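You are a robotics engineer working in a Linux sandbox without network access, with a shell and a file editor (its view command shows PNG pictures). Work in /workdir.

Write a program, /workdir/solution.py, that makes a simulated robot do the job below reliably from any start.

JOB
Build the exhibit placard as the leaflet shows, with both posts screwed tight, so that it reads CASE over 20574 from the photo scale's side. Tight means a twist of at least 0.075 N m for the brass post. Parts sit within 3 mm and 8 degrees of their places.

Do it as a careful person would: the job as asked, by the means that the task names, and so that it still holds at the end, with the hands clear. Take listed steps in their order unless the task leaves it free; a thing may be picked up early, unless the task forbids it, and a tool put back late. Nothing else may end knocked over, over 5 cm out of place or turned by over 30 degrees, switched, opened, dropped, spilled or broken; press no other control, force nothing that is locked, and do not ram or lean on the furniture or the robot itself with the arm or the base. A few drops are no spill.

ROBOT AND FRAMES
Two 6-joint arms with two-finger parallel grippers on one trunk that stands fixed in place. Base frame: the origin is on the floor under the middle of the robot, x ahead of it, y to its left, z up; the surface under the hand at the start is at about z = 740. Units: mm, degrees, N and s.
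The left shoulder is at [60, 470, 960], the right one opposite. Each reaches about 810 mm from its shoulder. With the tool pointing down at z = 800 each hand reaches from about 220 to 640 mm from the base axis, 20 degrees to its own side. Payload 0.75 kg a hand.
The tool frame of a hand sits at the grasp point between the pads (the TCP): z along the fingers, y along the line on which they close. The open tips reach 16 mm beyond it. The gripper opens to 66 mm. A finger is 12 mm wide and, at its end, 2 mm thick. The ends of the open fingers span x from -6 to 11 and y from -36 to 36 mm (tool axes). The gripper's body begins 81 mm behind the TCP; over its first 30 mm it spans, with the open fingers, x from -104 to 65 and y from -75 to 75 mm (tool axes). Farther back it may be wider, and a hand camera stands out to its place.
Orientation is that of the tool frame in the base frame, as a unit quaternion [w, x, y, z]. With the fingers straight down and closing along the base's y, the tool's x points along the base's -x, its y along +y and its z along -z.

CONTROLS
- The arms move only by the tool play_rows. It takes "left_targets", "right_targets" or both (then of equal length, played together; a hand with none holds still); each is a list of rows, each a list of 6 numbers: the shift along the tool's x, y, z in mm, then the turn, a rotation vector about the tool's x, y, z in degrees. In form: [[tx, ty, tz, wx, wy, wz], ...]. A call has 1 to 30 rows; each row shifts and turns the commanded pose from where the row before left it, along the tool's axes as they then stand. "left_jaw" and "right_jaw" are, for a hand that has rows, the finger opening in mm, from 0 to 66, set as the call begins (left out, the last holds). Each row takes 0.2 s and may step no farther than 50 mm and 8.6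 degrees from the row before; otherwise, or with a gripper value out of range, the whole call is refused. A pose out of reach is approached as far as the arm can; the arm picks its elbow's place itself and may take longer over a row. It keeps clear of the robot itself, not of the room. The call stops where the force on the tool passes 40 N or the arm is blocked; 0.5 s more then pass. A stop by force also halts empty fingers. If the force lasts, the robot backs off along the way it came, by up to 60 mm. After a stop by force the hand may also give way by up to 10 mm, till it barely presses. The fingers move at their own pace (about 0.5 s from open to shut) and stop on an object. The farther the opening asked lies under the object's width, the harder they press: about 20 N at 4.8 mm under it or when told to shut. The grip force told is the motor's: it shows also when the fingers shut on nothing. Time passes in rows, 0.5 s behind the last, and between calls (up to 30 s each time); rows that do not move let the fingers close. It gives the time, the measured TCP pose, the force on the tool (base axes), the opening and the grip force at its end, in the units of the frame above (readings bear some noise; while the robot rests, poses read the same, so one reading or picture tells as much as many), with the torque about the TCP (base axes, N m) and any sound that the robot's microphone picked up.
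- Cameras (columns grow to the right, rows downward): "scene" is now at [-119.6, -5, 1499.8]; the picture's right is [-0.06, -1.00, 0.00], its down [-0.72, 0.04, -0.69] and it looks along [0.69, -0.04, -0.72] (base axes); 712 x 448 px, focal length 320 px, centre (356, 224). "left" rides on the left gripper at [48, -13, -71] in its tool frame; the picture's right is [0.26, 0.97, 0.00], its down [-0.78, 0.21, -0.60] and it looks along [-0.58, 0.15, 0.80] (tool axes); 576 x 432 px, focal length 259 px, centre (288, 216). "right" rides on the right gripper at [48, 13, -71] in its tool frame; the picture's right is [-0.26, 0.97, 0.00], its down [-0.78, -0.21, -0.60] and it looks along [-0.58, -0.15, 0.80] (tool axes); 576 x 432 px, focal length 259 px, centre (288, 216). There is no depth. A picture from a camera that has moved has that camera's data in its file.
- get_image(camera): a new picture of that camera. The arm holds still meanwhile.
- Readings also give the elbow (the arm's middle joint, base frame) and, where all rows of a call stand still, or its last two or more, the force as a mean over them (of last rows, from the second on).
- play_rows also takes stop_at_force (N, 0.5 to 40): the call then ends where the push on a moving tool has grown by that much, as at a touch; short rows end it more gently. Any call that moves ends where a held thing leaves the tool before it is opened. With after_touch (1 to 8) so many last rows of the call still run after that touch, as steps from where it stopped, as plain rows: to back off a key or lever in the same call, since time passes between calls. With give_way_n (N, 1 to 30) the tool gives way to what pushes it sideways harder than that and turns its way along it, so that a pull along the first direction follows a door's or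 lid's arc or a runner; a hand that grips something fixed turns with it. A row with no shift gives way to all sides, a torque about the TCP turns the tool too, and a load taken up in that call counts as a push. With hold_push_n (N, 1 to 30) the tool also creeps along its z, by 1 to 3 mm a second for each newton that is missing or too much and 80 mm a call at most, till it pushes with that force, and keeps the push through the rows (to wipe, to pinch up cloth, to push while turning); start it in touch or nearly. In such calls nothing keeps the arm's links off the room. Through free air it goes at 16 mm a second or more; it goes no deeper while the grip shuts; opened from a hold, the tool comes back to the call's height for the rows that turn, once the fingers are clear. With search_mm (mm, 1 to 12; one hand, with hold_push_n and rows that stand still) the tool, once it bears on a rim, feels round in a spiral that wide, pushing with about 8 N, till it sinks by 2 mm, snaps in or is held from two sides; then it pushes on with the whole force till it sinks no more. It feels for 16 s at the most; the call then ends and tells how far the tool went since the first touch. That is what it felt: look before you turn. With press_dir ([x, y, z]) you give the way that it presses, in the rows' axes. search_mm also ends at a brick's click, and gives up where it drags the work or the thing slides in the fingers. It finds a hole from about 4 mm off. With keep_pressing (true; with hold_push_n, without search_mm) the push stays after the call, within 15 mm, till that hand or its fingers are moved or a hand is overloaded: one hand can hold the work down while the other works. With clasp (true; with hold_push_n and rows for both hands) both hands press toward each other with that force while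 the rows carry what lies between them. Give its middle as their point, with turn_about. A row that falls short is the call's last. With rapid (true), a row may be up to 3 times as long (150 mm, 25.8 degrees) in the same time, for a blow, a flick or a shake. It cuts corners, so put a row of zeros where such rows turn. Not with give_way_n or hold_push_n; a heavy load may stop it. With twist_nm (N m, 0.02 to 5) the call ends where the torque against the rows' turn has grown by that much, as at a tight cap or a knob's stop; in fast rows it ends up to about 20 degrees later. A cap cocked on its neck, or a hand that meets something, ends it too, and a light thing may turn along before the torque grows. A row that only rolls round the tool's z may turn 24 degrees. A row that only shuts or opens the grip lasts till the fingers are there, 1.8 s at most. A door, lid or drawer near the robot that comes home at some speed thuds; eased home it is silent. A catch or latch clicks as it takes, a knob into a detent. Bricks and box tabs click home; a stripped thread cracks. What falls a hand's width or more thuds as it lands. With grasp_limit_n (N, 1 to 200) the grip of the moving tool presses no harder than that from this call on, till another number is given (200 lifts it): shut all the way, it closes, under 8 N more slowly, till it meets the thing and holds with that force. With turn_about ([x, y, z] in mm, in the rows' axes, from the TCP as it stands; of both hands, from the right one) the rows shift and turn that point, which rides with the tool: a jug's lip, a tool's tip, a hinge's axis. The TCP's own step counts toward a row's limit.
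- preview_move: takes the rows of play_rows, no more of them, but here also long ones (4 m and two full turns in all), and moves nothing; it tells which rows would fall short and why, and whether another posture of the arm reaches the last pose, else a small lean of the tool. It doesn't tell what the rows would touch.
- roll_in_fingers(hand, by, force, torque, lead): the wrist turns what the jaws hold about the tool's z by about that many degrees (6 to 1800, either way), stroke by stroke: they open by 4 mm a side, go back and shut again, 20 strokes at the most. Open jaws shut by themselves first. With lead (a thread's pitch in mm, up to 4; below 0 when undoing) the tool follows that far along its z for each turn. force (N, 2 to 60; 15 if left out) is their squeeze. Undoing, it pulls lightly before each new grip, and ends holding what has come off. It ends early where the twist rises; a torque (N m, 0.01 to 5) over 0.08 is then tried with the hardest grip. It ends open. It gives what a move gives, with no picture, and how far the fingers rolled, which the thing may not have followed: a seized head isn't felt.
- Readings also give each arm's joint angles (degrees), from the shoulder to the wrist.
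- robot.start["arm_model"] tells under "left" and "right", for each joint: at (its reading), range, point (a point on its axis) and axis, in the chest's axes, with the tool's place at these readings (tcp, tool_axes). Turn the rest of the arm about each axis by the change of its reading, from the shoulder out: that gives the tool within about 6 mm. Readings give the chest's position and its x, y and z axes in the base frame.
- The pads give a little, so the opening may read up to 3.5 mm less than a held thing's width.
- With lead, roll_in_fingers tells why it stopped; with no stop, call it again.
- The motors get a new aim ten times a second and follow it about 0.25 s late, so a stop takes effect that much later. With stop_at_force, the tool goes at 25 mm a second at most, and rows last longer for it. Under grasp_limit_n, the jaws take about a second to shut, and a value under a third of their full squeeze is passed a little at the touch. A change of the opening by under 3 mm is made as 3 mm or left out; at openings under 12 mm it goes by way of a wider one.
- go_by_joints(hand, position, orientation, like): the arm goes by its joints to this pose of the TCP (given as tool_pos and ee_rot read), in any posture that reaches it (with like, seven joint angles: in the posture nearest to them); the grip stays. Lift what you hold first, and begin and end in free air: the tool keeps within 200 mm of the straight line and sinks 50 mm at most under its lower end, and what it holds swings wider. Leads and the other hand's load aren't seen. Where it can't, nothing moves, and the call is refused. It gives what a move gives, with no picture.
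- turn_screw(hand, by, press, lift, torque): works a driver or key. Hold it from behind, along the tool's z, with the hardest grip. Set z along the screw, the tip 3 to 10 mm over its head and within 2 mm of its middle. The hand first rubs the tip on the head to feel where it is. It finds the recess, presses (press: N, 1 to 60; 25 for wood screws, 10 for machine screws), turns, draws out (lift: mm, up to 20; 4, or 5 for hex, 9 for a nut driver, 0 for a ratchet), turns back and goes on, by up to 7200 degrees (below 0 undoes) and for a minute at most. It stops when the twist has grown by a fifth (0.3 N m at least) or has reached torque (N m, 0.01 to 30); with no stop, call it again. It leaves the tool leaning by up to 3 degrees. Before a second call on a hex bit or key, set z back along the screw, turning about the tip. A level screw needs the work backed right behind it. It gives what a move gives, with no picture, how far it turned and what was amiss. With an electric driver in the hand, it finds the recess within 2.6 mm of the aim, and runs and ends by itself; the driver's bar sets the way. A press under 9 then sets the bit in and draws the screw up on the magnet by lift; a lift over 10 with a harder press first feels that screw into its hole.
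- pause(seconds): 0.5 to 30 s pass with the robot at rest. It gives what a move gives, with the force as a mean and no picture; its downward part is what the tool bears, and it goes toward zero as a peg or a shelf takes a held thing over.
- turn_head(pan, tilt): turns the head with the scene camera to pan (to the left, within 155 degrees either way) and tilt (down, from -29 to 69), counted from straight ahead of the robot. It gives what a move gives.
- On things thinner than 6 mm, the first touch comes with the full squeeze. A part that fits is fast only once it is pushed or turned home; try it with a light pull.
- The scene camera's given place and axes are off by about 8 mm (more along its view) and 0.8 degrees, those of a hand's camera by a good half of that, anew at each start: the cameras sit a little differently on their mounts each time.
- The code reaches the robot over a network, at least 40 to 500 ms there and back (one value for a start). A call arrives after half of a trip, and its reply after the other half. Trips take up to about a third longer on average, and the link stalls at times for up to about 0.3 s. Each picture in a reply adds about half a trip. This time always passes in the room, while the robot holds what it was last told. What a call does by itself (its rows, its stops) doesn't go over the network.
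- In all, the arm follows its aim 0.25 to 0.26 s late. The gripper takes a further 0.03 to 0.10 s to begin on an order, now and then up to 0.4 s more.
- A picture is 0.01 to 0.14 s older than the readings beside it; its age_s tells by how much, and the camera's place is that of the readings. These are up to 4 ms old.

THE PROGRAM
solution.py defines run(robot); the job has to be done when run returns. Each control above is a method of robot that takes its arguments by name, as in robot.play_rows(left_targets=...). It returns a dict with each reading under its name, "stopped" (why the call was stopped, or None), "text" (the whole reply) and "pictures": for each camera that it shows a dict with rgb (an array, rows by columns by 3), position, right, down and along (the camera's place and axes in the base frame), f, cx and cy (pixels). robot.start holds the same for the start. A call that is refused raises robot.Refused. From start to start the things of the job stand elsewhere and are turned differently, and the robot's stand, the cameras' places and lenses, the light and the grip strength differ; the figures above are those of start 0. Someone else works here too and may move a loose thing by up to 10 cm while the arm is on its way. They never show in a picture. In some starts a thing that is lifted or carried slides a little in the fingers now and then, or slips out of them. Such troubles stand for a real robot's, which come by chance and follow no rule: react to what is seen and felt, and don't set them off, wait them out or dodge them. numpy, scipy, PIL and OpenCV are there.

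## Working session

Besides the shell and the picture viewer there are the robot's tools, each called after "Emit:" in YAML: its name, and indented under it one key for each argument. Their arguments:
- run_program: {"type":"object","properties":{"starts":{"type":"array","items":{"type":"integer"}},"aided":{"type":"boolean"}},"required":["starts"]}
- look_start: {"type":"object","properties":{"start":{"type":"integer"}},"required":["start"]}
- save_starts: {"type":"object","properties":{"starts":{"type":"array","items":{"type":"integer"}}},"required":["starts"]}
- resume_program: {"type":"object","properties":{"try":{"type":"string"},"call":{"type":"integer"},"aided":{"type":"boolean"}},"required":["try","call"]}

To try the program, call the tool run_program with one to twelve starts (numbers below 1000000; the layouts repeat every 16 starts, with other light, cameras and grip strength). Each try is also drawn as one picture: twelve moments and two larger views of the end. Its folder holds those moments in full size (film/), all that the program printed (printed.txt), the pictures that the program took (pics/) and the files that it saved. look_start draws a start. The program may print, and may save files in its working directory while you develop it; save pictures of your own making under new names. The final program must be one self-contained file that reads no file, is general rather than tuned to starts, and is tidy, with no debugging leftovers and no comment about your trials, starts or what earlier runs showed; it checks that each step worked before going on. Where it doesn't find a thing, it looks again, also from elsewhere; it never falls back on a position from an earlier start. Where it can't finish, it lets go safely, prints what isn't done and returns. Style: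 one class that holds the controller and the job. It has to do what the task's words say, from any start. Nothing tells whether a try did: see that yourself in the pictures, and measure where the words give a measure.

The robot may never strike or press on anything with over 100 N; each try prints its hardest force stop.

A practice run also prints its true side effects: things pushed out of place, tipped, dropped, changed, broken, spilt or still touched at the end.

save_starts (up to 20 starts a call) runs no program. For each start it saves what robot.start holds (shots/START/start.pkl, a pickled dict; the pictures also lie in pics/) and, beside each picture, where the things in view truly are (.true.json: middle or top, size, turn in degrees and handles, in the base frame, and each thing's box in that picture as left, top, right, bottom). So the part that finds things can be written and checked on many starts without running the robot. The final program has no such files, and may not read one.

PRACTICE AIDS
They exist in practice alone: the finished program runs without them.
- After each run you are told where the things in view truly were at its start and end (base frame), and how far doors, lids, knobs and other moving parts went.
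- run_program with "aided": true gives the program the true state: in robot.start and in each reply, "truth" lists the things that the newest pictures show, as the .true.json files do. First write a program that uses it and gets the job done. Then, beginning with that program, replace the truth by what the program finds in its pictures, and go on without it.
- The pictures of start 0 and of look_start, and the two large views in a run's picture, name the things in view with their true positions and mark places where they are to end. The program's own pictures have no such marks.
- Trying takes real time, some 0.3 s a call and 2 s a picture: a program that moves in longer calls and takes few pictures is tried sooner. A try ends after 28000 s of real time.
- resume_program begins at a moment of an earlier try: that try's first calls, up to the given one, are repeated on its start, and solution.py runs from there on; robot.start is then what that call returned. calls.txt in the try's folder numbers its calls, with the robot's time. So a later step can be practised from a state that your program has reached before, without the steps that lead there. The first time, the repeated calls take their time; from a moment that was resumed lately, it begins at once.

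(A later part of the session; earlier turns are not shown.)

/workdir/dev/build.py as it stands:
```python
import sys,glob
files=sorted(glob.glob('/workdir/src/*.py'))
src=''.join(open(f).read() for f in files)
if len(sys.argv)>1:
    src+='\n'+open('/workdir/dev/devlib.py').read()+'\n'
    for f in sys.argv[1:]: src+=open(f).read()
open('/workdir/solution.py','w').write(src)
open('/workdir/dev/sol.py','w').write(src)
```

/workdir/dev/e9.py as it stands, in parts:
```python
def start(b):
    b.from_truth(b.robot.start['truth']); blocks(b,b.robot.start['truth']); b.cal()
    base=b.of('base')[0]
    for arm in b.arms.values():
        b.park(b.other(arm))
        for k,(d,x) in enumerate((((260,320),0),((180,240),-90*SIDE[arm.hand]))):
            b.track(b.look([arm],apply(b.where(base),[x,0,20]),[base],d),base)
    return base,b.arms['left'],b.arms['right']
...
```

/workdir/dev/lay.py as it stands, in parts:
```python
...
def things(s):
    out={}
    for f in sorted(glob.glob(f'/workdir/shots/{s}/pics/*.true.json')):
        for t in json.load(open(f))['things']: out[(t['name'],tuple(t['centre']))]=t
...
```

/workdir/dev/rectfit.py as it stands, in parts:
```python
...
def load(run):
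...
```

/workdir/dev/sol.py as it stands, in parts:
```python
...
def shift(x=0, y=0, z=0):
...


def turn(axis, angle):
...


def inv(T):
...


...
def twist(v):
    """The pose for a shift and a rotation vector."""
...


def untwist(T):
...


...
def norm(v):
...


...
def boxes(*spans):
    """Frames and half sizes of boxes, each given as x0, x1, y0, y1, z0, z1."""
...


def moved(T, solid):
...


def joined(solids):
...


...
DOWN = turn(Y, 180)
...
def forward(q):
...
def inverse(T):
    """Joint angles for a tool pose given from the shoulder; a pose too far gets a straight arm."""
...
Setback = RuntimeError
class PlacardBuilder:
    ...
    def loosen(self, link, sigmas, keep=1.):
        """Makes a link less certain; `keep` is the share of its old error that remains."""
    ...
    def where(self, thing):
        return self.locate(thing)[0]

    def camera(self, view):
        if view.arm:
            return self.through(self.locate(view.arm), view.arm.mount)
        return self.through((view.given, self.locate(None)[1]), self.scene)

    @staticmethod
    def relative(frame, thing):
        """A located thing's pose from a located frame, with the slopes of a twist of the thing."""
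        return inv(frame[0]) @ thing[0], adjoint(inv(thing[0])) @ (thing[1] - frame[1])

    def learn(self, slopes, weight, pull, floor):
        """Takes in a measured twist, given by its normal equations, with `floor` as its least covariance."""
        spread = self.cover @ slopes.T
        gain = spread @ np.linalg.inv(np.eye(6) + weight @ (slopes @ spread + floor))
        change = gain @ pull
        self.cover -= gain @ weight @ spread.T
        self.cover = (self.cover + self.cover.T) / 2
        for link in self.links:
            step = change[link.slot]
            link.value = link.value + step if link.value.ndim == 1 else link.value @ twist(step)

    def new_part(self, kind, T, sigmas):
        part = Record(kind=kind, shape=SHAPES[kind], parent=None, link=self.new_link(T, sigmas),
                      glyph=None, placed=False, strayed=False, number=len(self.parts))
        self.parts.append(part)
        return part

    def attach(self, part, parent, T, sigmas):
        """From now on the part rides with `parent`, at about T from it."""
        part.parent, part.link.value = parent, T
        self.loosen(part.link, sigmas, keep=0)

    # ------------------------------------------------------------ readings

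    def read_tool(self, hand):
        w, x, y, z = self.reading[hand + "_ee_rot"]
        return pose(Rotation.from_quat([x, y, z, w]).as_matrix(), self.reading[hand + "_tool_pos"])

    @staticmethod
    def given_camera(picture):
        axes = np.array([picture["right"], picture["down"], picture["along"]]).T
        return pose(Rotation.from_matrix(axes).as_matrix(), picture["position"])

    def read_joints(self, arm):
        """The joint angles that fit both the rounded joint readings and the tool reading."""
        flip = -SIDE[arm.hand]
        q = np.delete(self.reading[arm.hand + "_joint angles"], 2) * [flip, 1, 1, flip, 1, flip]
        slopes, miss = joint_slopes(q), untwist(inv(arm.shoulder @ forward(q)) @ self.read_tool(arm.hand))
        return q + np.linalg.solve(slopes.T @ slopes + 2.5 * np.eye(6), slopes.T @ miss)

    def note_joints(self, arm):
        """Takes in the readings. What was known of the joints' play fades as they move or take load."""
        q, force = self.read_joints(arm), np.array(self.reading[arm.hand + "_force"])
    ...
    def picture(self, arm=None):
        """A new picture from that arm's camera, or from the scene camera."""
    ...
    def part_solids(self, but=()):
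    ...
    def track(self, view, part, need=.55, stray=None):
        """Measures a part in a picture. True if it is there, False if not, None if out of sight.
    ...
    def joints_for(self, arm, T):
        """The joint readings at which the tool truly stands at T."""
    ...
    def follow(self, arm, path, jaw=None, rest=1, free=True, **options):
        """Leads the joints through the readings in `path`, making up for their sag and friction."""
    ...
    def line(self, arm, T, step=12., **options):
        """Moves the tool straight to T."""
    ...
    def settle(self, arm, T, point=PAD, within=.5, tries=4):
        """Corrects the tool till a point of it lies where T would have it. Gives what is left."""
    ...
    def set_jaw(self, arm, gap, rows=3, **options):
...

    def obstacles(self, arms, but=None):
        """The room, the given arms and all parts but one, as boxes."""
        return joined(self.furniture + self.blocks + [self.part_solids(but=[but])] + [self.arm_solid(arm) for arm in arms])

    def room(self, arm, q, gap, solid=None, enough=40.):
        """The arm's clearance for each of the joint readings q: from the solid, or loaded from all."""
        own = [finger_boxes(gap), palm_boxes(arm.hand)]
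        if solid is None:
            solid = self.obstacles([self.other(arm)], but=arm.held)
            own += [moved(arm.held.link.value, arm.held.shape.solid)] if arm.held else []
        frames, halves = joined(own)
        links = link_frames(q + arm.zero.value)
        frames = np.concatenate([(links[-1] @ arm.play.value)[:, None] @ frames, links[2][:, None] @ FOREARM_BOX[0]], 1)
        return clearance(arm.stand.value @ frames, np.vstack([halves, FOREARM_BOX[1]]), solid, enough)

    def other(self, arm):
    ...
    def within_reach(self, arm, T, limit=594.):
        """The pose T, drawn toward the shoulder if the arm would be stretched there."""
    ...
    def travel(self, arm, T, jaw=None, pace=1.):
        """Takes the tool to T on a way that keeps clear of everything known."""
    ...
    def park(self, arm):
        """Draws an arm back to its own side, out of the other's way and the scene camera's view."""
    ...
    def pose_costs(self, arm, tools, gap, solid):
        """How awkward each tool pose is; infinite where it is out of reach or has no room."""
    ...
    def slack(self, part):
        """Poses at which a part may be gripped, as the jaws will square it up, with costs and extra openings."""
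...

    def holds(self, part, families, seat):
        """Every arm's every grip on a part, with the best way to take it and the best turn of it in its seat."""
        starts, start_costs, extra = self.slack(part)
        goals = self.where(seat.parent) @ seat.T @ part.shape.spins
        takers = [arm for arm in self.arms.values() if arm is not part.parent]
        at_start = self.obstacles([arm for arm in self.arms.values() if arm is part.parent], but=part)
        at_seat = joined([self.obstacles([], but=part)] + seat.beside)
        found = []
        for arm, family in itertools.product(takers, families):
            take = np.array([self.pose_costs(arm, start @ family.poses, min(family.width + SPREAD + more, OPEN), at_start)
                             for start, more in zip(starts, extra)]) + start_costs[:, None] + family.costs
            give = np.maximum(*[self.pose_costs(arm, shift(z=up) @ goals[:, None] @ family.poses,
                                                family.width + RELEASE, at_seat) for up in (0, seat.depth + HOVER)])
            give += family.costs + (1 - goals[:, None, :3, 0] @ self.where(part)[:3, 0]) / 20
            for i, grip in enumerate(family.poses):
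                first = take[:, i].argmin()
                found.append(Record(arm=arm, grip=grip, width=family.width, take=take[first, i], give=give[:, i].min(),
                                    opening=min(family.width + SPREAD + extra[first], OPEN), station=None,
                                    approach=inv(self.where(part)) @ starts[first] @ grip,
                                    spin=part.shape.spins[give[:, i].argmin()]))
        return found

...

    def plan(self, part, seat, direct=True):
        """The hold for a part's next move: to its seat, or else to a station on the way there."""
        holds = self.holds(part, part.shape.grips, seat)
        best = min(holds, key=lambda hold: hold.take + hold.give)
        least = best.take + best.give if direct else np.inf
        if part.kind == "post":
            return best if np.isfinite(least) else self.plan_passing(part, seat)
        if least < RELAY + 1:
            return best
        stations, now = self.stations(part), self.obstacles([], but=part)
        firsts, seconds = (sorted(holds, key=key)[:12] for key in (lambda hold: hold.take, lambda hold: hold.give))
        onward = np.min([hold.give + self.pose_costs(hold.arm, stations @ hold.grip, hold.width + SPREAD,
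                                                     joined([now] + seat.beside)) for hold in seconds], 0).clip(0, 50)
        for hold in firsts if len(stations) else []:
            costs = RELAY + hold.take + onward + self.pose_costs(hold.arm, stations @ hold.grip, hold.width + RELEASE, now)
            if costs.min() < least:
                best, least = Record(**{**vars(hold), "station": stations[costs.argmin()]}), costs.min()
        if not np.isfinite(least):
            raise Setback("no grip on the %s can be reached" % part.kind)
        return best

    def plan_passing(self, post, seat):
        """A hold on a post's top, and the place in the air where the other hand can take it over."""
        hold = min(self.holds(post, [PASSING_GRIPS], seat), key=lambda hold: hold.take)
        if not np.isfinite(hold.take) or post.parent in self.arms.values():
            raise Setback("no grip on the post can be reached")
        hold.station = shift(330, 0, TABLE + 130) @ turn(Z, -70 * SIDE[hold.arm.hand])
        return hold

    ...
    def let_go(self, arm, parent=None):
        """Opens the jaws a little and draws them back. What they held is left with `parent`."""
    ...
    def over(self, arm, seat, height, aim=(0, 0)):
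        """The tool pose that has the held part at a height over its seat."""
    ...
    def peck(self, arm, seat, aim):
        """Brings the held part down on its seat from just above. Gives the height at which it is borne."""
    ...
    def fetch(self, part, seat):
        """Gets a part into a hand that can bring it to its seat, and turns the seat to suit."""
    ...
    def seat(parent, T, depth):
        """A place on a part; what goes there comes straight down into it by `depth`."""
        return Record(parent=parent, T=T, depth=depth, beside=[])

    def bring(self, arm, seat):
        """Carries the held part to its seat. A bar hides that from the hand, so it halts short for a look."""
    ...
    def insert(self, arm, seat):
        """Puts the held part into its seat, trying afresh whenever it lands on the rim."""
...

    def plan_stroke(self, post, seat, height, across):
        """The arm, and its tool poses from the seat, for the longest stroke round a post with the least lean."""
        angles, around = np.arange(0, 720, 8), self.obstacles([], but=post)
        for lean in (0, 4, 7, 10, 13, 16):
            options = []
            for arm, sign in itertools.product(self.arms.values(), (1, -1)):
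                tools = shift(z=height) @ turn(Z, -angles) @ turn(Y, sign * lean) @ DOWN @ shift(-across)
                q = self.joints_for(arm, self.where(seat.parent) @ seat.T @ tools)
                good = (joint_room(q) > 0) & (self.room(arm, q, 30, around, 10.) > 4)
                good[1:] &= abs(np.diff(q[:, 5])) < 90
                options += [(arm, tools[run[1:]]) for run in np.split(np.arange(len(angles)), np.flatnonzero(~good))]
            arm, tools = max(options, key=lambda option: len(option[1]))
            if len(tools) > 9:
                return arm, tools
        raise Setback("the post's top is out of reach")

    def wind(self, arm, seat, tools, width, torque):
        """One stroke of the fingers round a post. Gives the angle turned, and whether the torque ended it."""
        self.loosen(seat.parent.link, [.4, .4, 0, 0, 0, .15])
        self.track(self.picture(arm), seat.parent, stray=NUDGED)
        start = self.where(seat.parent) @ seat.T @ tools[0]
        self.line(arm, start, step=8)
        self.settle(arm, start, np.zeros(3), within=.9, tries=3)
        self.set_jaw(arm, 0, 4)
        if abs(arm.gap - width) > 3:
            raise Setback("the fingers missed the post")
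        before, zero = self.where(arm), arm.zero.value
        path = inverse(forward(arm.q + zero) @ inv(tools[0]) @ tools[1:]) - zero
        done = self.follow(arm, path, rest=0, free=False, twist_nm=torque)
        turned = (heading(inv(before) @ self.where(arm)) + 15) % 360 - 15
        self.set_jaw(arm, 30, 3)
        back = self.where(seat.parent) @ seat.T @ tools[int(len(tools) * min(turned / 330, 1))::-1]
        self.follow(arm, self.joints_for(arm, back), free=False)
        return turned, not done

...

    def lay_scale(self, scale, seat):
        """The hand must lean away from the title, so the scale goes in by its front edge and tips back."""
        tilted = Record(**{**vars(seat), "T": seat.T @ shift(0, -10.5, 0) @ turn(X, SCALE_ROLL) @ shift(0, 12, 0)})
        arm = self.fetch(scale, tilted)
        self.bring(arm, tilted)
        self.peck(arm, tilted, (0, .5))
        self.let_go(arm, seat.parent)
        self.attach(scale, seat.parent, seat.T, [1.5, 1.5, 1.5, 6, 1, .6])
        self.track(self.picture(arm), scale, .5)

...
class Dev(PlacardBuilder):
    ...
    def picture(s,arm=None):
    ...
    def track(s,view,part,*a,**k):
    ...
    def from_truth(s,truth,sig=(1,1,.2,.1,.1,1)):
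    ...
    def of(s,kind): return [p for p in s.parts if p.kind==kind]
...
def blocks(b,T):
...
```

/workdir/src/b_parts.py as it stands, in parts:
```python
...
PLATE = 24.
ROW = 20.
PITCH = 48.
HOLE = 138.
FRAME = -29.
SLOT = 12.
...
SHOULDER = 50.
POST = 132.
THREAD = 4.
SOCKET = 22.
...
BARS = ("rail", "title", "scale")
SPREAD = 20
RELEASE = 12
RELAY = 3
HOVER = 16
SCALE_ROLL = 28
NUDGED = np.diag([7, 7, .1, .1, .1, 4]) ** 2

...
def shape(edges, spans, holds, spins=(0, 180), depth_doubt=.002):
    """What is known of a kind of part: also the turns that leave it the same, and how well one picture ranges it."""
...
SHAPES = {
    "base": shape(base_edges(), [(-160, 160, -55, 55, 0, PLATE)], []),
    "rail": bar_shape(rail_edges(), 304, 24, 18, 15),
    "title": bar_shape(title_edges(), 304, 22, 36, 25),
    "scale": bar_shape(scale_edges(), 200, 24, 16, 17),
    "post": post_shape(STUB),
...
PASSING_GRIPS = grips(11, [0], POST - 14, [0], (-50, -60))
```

```bash
cd /workdir && cat > dev/sub.py <<'E'
def sub(p,*pairs):
    p='/workdir/'+p; s=open(p).read()
    for a,b in pairs:
        assert a in s,(p,a); s=s.replace(a,b)
    open(p,'w').write(s)
def cut(p,a,b,new):
    p='/workdir/'+p; s=open(p).read(); i=s.index(a); j=s.index(b,i) if b else len(s); open(p,'w').write(s[:i]+new+s[j:])
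E
python3 - <<'E'
import sys; sys.path.insert(0,'dev')
from sub import *
cut('src/j_steps.py',"    def wind(","    def lay_scale",'''    def wind(self, arm, seat, tools, width, **options):
        """One stroke of the fingers round a post. Gives the angle turned and the twist read, or None at a stop."""
        self.loosen(seat.parent.link, [.4, .4, 0, 0, 0, .15])
        self.track(self.picture(arm), seat.parent, stray=NUDGED)
        tools, zero = self.where(seat.parent) @ seat.T @ tools, arm.zero.value
        self.line(arm, tools[0], step=8)
        self.settle(arm, tools[0], np.zeros(3), within=.9, tries=3)
        self.set_jaw(arm, 0, 4)
        if abs(arm.gap - width) > 2.5:
            raise Setback("the fingers missed the post")
        path = inverse(forward(arm.q + zero) @ inv(tools[0]) @ tools[1:]) - zero
        done = self.follow(arm, path, rest=0, free=False, **options)
        torque = self.reading[arm.hand + "_ft_torque"][2] if done else None
        reached = norm(untwist(inv(tools) @ self.where(arm))[:, 3:]).argmin()
        self.set_jaw(arm, 30, 3)
        self.follow(arm, self.joints_for(arm, tools[reached::-1]), free=False)
        return reached * norm(untwist(inv(tools[0]) @ tools[1])[3:]), torque

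    def screw(self, post, seat):
        """Runs an entered post down by its shaft, then tightens it by its collar, where the grip gives more twist."""
        arm, tools = self.plan_stroke(post, seat)
        self.park(self.other(arm))
        self.travel(arm, self.within_reach(arm, self.where(seat.parent) @ seat.T @ shift(z=72) @ tools[0]), 40)
        self.track(self.picture(arm), seat.parent, stray=NUDGED)
        self.line(arm, self.where(seat.parent) @ seat.T @ tools[0])
        total, running, torque = 0, [], 0
        while torque is not None or total < 1000:
            turned, torque = self.wind(arm, seat, tools, 11, twist_nm=.05)
            total += max(turned, 50)
            running += [] if torque is None else [torque]
            if total > 2200:
                raise Setback("the post's thread doesn't take")
        tools = turn(Z, -np.arange(0, 41, 4)) @ shift(z=-30) @ tools[0] @ shift(-3)
        twists = []
        while len(twists) < 3 or len(twists) < 7 and sorted(twists)[-2] < TIGHT:
            twists.append((self.wind(arm, seat, tools, 15.3)[1] or 0) - np.median(running or [0]))
        self.line(arm, self.within_reach(arm, shift(z=100) @ self.where(arm)))
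        self.attach(post, seat.parent, seat.T @ shift(z=-THREAD), [.2, .2, 1, .3, .3, .1])
        return max(twists)

''')
sub('src/j_steps.py',("def plan_stroke(self, post, seat, height, across):","def plan_stroke(self, post, seat):"),
 ("shift(z=height) @ turn(Z, -angles) @ turn(Y, sign * lean) @ DOWN @ shift(-across)","shift(z=82) @ turn(Z, -angles) @ turn(Y, sign * lean) @ DOWN"),
 ("self.obstacles([], but=post)","self.obstacles([], [post])"),
 ("shift(0, -10.5, 0) @ turn(X, SCALE_ROLL)","shift(0, -10.5, 3) @ turn(X, SCALE_ROLL)"))
sub('src/b_parts.py',("HOVER = 16\n","HOVER = 16\nTIGHT = .075\n"))
sub('src/f_travel.py',('''    def obstacles(self, arms, but=None):
        """The room, the given arms and all parts but one, as boxes."""
        return joined(self.furniture + self.blocks + [self.part_solids(but=[but])]''','''    def obstacles(self, arms, but=()):
        """The room, the given arms and all parts but some, as boxes."""
        return joined(self.furniture + self.blocks + [self.part_solids(but)]'''),("[self.other(arm)], but=arm.held)","[self.other(arm)], [arm.held])"))
cut('src/g_plan.py',"    def holds(","        found = []",'''    def holds(self, part, families, seat, at_start, at_seat):
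        """Every arm's every grip on a part, with the best way to take it and the best turn of it in its seat."""
        starts, start_costs, extra = self.slack(part)
        goals = self.where(seat.parent) @ seat.T @ part.shape.spins
        takers = [arm for arm in self.arms.values() if arm is not part.parent]
''')
cut('src/g_plan.py',"    def plan(","        hold.station = shift(330",'''    def plan(self, part, seat, later=None):
        """The hold for a part's next move: to its seat, or else to a station on the way there.

        With `later`, the obstacles as they will be at the part's turn, it is always to a station.
        """
        now = self.obstacles([], [part])
        at_start = self.obstacles([arm for arm in self.arms.values() if arm is part.parent], [part])
        holds = self.holds(part, part.shape.grips, seat, at_start, later or now)
        best = min(holds, key=lambda hold: hold.take + hold.give)
        least = np.inf if later else best.take + best.give
        if part.kind == "post":
            return best if np.isfinite(least) else self.plan_passing(part, seat, now)
        stations = self.stations(part) if least > RELAY + min(hold.give for hold in holds) else []
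        if len(stations):
            firsts, seconds = (sorted(holds, key=key)[:12] for key in (lambda hold: hold.take, lambda hold: hold.give))
            onward = np.min([hold.give + self.pose_costs(hold.arm, stations @ hold.grip, hold.width + SPREAD, later or now)
                             for hold in seconds], 0)
            for hold in firsts:
                costs = RELAY + hold.take + onward + self.pose_costs(hold.arm, stations @ hold.grip,
                                                                     hold.width + RELEASE, now)
                if costs.min() < least:
                    best, least = Record(**{**vars(hold), "station": stations[costs.argmin()]}), costs.min()
        if not np.isfinite(least):
            raise Setback("no grip on the %s can be reached" % part.kind)
        return best

    def plan_passing(self, post, seat, around):
        """A hold on a post's top, and the place in the air where the other hand can take it over."""
        hold = min(self.holds(post, [PASSING_GRIPS], seat, around, around), key=lambda hold: hold.take)
        if not np.isfinite(hold.take) or post.parent in self.arms.values():
            raise Setback("no grip on the post can be reached")
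''')
sub('src/j_steps.py',("Record(parent=parent, T=T, depth=depth, beside=[])","Record(parent=parent, T=T, depth=depth)"))
cut('src/j_steps.py',"    def lay_scale",None,'''    @staticmethod
    def tilted(seat):
        """The hand must lean away from the title, so the scale goes in by its front edge and tips back."""
        return Record(**{**vars(seat), "T": seat.T @ shift(0, -10.5, 3) @ turn(X, SCALE_ROLL) @ shift(0, 12, 0)})

    def lay_scale(self, scale, seat):
        tilted = self.tilted(seat)
        arm = self.fetch(scale, tilted)
        self.bring(arm, tilted)
        self.peck(arm, tilted, (0, .5))
        self.let_go(arm, seat.parent)
        self.attach(scale, seat.parent, seat.T, [1.5, 1.5, 1.5, 6, 1, .6])
        self.track(self.picture(arm), scale, .5)

    def early_moves(self, tasks):
        """Yields holds that bring forward the parts which the growing placard would put out of reach."""
        for index, task in enumerate(tasks):
            before = [other for other in tasks[:index] if other.step < task.step]
            if task.part.kind == "post" or not before:
                continue
            built = [moved(self.where(other.seat.parent) @ other.seat.T, SHAPES[other.part.kind].solid) for other in before]
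            later = joined([self.obstacles([], [other.part for other in before + [task]])] + built)
            seat = self.tilted(task.seat) if task.part.kind == "scale" else task.seat
            if min(hold.take for hold in self.holds(task.part, task.part.shape.grips, seat, later, later)) > 6:
                try:
                    yield task.part, self.plan(task.part, seat, later)
                except Setback:
                    continue

    def list_tasks(self, base, posts, numbers, rail, letters, title, scale):
        """The leaflet's steps, with each part's seat on the base."""
        rail_foot, title_foot = PLATE + SHOULDER - 2 * THREAD, PLATE + POST - 2 * THREAD - SOCKET
        steps = [[(post, side * HOLE, ROW, PLATE - THREAD, THREAD) for post, side in zip(posts, (-1, 1))],
                 [(tile, PITCH * (i - 2), ROW, PLATE - SLOT, SLOT) for i, tile in enumerate(numbers)],
                 [(rail, 0, ROW, rail_foot, POST - SHOULDER)],
                 [(tile, PITCH * (i - 1.5), ROW, rail_foot + 18 - SLOT, SLOT) for i, tile in enumerate(letters)],
                 [(title, 0, ROW, title_foot, SOCKET)], [(scale, 0, FRAME, PLATE, 4)]]
        return [Record(step=step, part=part, seat=self.seat(base, shift(x, y, z), depth))
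                for step, rows in enumerate(steps) for part, x, y, z, depth in rows]
''')
E
cat > dev/offplan.py <<'E'
# plans every step of every layout without the robot
import sys,pickle,time; sys.path.insert(0,'/workdir/dev')
from sol import *
from lay import things
class Fake:
    Refused=Exception
    def __init__(s,st): s.start=st
for n in map(int,sys.argv[1:]) if len(sys.argv)>1 else range(16):
    b=Dev(Fake(pickle.load(open(f'/workdir/shots/{n}/start.pkl','rb')))); T=things(n); b.from_truth(T); t0=time.process_time()
    blocks(b,T); out=[]; rng=np.random.default_rng(n); sh=lambda l:[l[i] for i in rng.permutation(len(l))]
    tasks=b.list_tasks(b.of('base')[0],sorted(b.of('post'),key=lambda p:-b.where(p)[1,3]),sh(b.of('number')),b.of('rail')[0],sh(b.of('letter')),b.of('title')[0],b.of('scale')[0])
    for i,task in enumerate(tasks):
        part,seat=task.part,task.seat
        if i in(0,7,8):
            for p,h in b.early_moves(tasks[i:]): out.append('EARLY-%s(%.1f)'%(p.kind,h.take)); b.attach(p,None,h.station,[1]*6)
        txt=part.kind[0]+':'
        for k in range(4):
            try: h=b.plan(part,b.tilted(seat) if part.kind=='scale' else seat)
            except Setback as e: txt+='FAIL'; break
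            lean=np.degrees(np.arccos(-h.grip[2,2]))*(1 if h.grip[2,0]>0 else -1)
            txt+='%s%+.0f/%.0f'%(h.arm.hand[0].upper(),lean,norm(untwist(inv(h.grip)@h.approach)[3:])*(part.kind!='post'))
            if h.station is None: txt+='(%.1f,%.1f)'%(h.take,h.give); break
            txt+='(%.1f)>'%h.take
            if part.kind=='post':
                q=b.joints_for(h.arm,h.station@h.grip); h.arm.q=q; b.attach(part,h.arm,inv(h.grip),[1]*6); h.arm.gap=12
            else: b.attach(part,None,h.station,[1]*6)
        b.attach(part,seat.parent,seat.T@shift(z=-4*(part.kind=='post')),[1]*6)
        if part.kind in BARS or 'FAIL' in txt or h.take+h.give>5: out.append(txt)
        elif '>' in txt: out.append(part.kind[0]+'>')
    print(n,' '.join(out),'cpu %.0f'%(time.process_time()-t0),flush=True)
E
python3 dev/build.py dev/none.py && (python3 dev/offplan.py 0 1 2 3 4 5 6 7 > /tmp/o1 2>&1 & python3 dev/offplan.py 8 9 10 11 12 13 14 15 > /tmp/o2 2>&1; wait; cat /tmp/o1 /tmp/o2)
```

```text
0 n> n> r:R-21/0(1.4,0.2) l> l> l> t:R-35/6(2.6,0.6) s:R-0/0(0.3,1.3) cpu 2
1 EARLY-number(6.6) EARLY-title(3.4) p> r:L-21/0(1.4,0.3) t:L-21/0(0.3,0.3) s:R-7/0(0.5,1.6) cpu 2
2 p> n> n> r:L-7/0(1.0,0.2) t:R-35/0(1.5,1.7) s:R-7/0(0.5,1.8) cpu 2
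3 n> n> n> n> r:R-14/0(1.2,0.4) l> l> l> t:R-35/6(3.5,1.5) s:R-0/0(0.3,1.3) cpu 3
4 EARLY-title(6.8) p> n:L-40/0(1.1,4.4) n> r:L-35/0(1.9,1.2) l:L-40/13(3.4,2.0) l> t:L-35/0(1.0,1.6) s:R-21/0(0.9,2.2) cpu 2
5 p> r:L-14/0(1.2,0.3) l> t:L-35/6(3.7,0.6) s:R-7/0(0.5,1.5) cpu 2
6 n> n> n> r:R-14/0(1.2,0.1) l> l> t:R-14/6(1.7,0.2) s:R-0/0(0.6,1.3) cpu 2
7 EARLY-letter(2.7) EARLY-title(3.3) n> n> n> r:R-21/0(1.4,0.4) l> t:R-21/0(0.2,0.4) s:R-0/0(0.3,1.3) cpu 2
8 p> EARLY-title(7.0) r:L-0/0(0.7,0.1) l> t:L-7/0(0.0,0.0) s:R-0/0(0.3,1.3) cpu 2
9 EARLY-title(6.8) n> n> n> r:R-21/0(1.4,0.3) l> t:R-21/0(0.2,0.3) s:R-0/0(0.3,1.3) cpu 2
10 EARLY-title(6.7) p> r:L-21/0(1.4,0.2) l> t:L-21/0(0.2,0.3) s:R+21/0(1.2,2.5) cpu 2
11 p:R-50/0(2.3,3.4) n> r:L-14/0(1.2,0.8) l> l> t:L-35/6(3.3,0.6) s:R-0/0(0.3,1.3) cpu 2
12 n> n> r:R-14/0(1.2,0.2) l> t:R-28/6(2.1,0.4) s:R-0/0(0.3,1.3) cpu 2
13 n> n> r:R-0/6(3.2,1.9) l> l> t:R-35/6(2.7,0.6) s:R-0/0(0.3,1.3) cpu 2
14 n> n> n> n> n> r:R-0/0(0.7,0.1) l> l> t:R-28/6(3.6,1.3) s:R-0/0(0.3,1.3) cpu 3
15 n> n> n> n> r:R-0/0(0.7,0.1) l:L-45/13(3.4,2.1) l> l> l> t:R-28/6(1.8,0.4) s:R-0/0(0.3,1.4) cpu 3
```

```bash
cd /workdir && rm -f v/*.png && python3 - <<'E'
import sys; sys.path.insert(0,'dev')
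from sub import *
sub('src/j_steps.py',('''            if min(hold.take for hold in self.holds(task.part, task.part.shape.grips, seat, later, later)) > 6:
                try:
                    yield task.part, self.plan(task.part, seat, later)
                except Setback:
                    continue
''','''            cost = min(hold.take for hold in self.holds(task.part, task.part.shape.grips, seat, later, later))
            try:
                hold = self.plan(task.part, seat, later) if cost > 6 else None
            except Setback:
                continue
            if hold and hold.take < cost - 1:
                yield task.part, hold
'''))
import cv2,numpy as np
ims=[cv2.resize(cv2.imread(f'shots/{s}/pics/000_scene.png')[90:330,130:590],None,fx=1.4,fy=1.4,interpolation=cv2.INTER_CUBIC) for s in (1,2,4,5,6,9,10,13,15)]
cv2.imwrite('v/a.png',np.vstack([np.hstack(ims[i:i+3]) for i in (0,3,6)]))
E
ls shots; ls shots/1/pics
```

```text
0
1
10
11
12
13
14
15
2
3
4
5
6
7
8
9
000_left.json
000_left.png
000_left.true.json
000_right.json
000_right.png
000_right.true.json
000_scene.json
000_scene.png
000_scene.true.json
```

View /workdir/v/a.png

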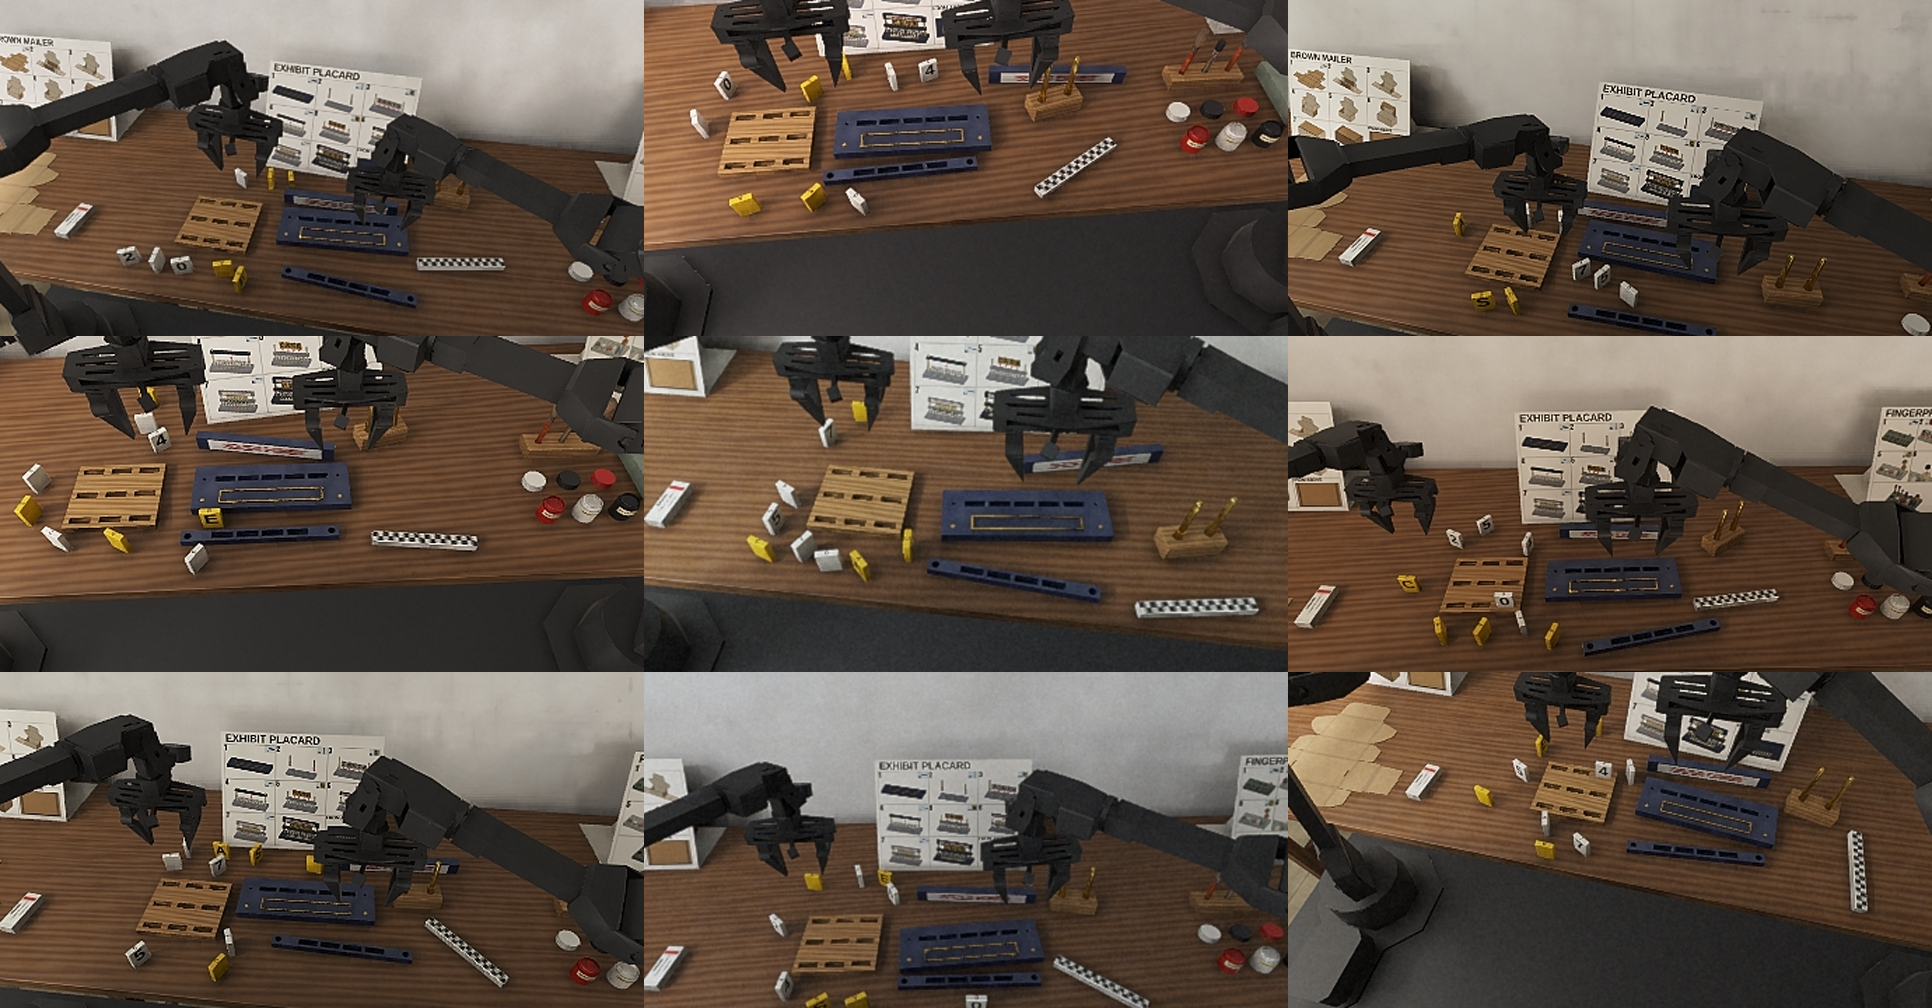

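Emit:
save_starts:
  starts: [100,101,102,103,104,105,106,107,108,109,110,111,112,113,114,115,116,117,118,119]

```text
shots/100: start.pkl, pics/000_scene.true.json, pics/000_right.true.json, pics/000_left.true.json
shots/101: start.pkl, pics/000_scene.true.json, pics/000_right.true.json, pics/000_left.true.json
shots/102: start.pkl, pics/000_scene.true.json, pics/000_right.true.json, pics/000_left.true.json
shots/103: start.pkl, pics/000_scene.true.json, pics/000_right.true.json, pics/000_left.true.json
shots/104: start.pkl, pics/000_scene.true.json, pics/000_right.true.json, pics/000_left.true.json
shots/105: start.pkl, pics/000_scene.true.json, pics/000_right.true.json, pics/000_left.true.json
shots/106: start.pkl, pics/000_scene.true.json, pics/000_right.true.json, pics/000_left.true.json
shots/107: start.pkl, pics/000_scene.true.json, pics/000_right.true.json, pics/000_left.true.json
shots/108: start.pkl, pics/000_scene.true.json, pics/000_right.true.json, pics/000_left.true.json
shots/109: start.pkl, pics/000_scene.true.json, pics/000_right.true.json, pics/000_left.true.json
shots/110: start.pkl, pics/000_scene.true.json, pics/000_right.true.json, pics/000_left.true.json
shots/111: start.pkl, pics/000_scene.true.json, pics/000_right.true.json, pics/000_left.true.json
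shots/112: start.pkl, pics/000_scene.true.json, pics/000_right.true.json, pics/000_left.true.json
shots/113: start.pkl, pics/000_scene.true.json, pics/000_right.true.json, pics/000_left.true.json
shots/114: start.pkl, pics/000_scene.true.json, pics/000_right.true.json, pics/000_left.true.json
shots/115: start.pkl, pics/000_scene.true.json, pics/000_right.true.json, pics/000_left.true.json
shots/116: start.pkl, pics/000_scene.true.json, pics/000_right.true.json, pics/000_left.true.json
shots/117: start.pkl, pics/000_scene.true.json, pics/000_right.true.json, pics/000_left.true.json
shots/118: start.pkl, pics/000_scene.true.json, pics/000_right.true.json, pics/000_left.true.json
shots/119: start.pkl, pics/000_scene.true.json, pics/000_right.true.json, pics/000_left.true.json
```

```bash
cd /workdir && python3 - <<'E'
import pickle,glob,json
seen={}
for f in glob.glob('shots/*/pics/*.true.json'):
    for t in json.load(open(f))['things']: seen.setdefault(t['name'],set()).add((tuple(t['centre']),tuple(t['size']),t['yaw'],t['tilt'],tuple(t['foot_top_z'])))
for f in glob.glob('runs/01[67]*/log.pkl'):
    for c in pickle.load(open(f,'rb'))[1]:
        for t in c[2].get('truth',[]):
            if t['name'] not in('brass post','number tile','letter tile','placard base','letter rail','title bar','photo scale','post block','tile block'): seen.setdefault(t['name'],set()).add((tuple(t['centre']),tuple(t['size']),t['yaw'],t['tilt'],tuple(t['foot_top_z'])))
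for k,v in seen.items():
    if k not in('brass post','number tile','letter tile','placard base','letter rail','title bar','photo scale'): print(k,len(v),sorted(v)[:(6 if k=='leaflet' else 1)])
E
```

```text
tile block 5 [((400.0, 215.0, 748.0), (180.0, 160.0, 16.0), -90.0, 0, (740.0, 756.0))]
post block 3 [((473.0, -262.0, 758.0), (110.0, 50.0, 36.0), -84.0, 0, (740.0, 776.0))]
powder jar 5 [((365.0, -655.0, 763.0), (42.0, 42.0, 46.0), -90.0, 0, (740.0, 786.0))]
powder brush 1 [((545.0, -538.0, 813.0), (24.0, 24.0, 134.0), -90.0, 0, (746.0, 880.0))]
swab carton 4 [((395.0, 590.0, 750.0), (100.0, 36.0, 20.0), -6.0, 0, (740.0, 760.0))]
leaflet 4 [((749.0, -80.0, 873.0), (420.0, 193.0, 265.0), -94.0, 0, (740.0, 1005.0)), ((779.0, 132.0, 873.0), (420.0, 193.0, 265.0), -87.0, 0, (740.0, 1005.0)), ((797.0, 74.0, 873.0), (420.0, 193.0, 265.0), -90.0, 0, (740.0, 1005.0)), ((803.0, -31.0, 873.0), (420.0, 193.0, 265.0), -88.0, 0, (740.0, 1005.0))]
```

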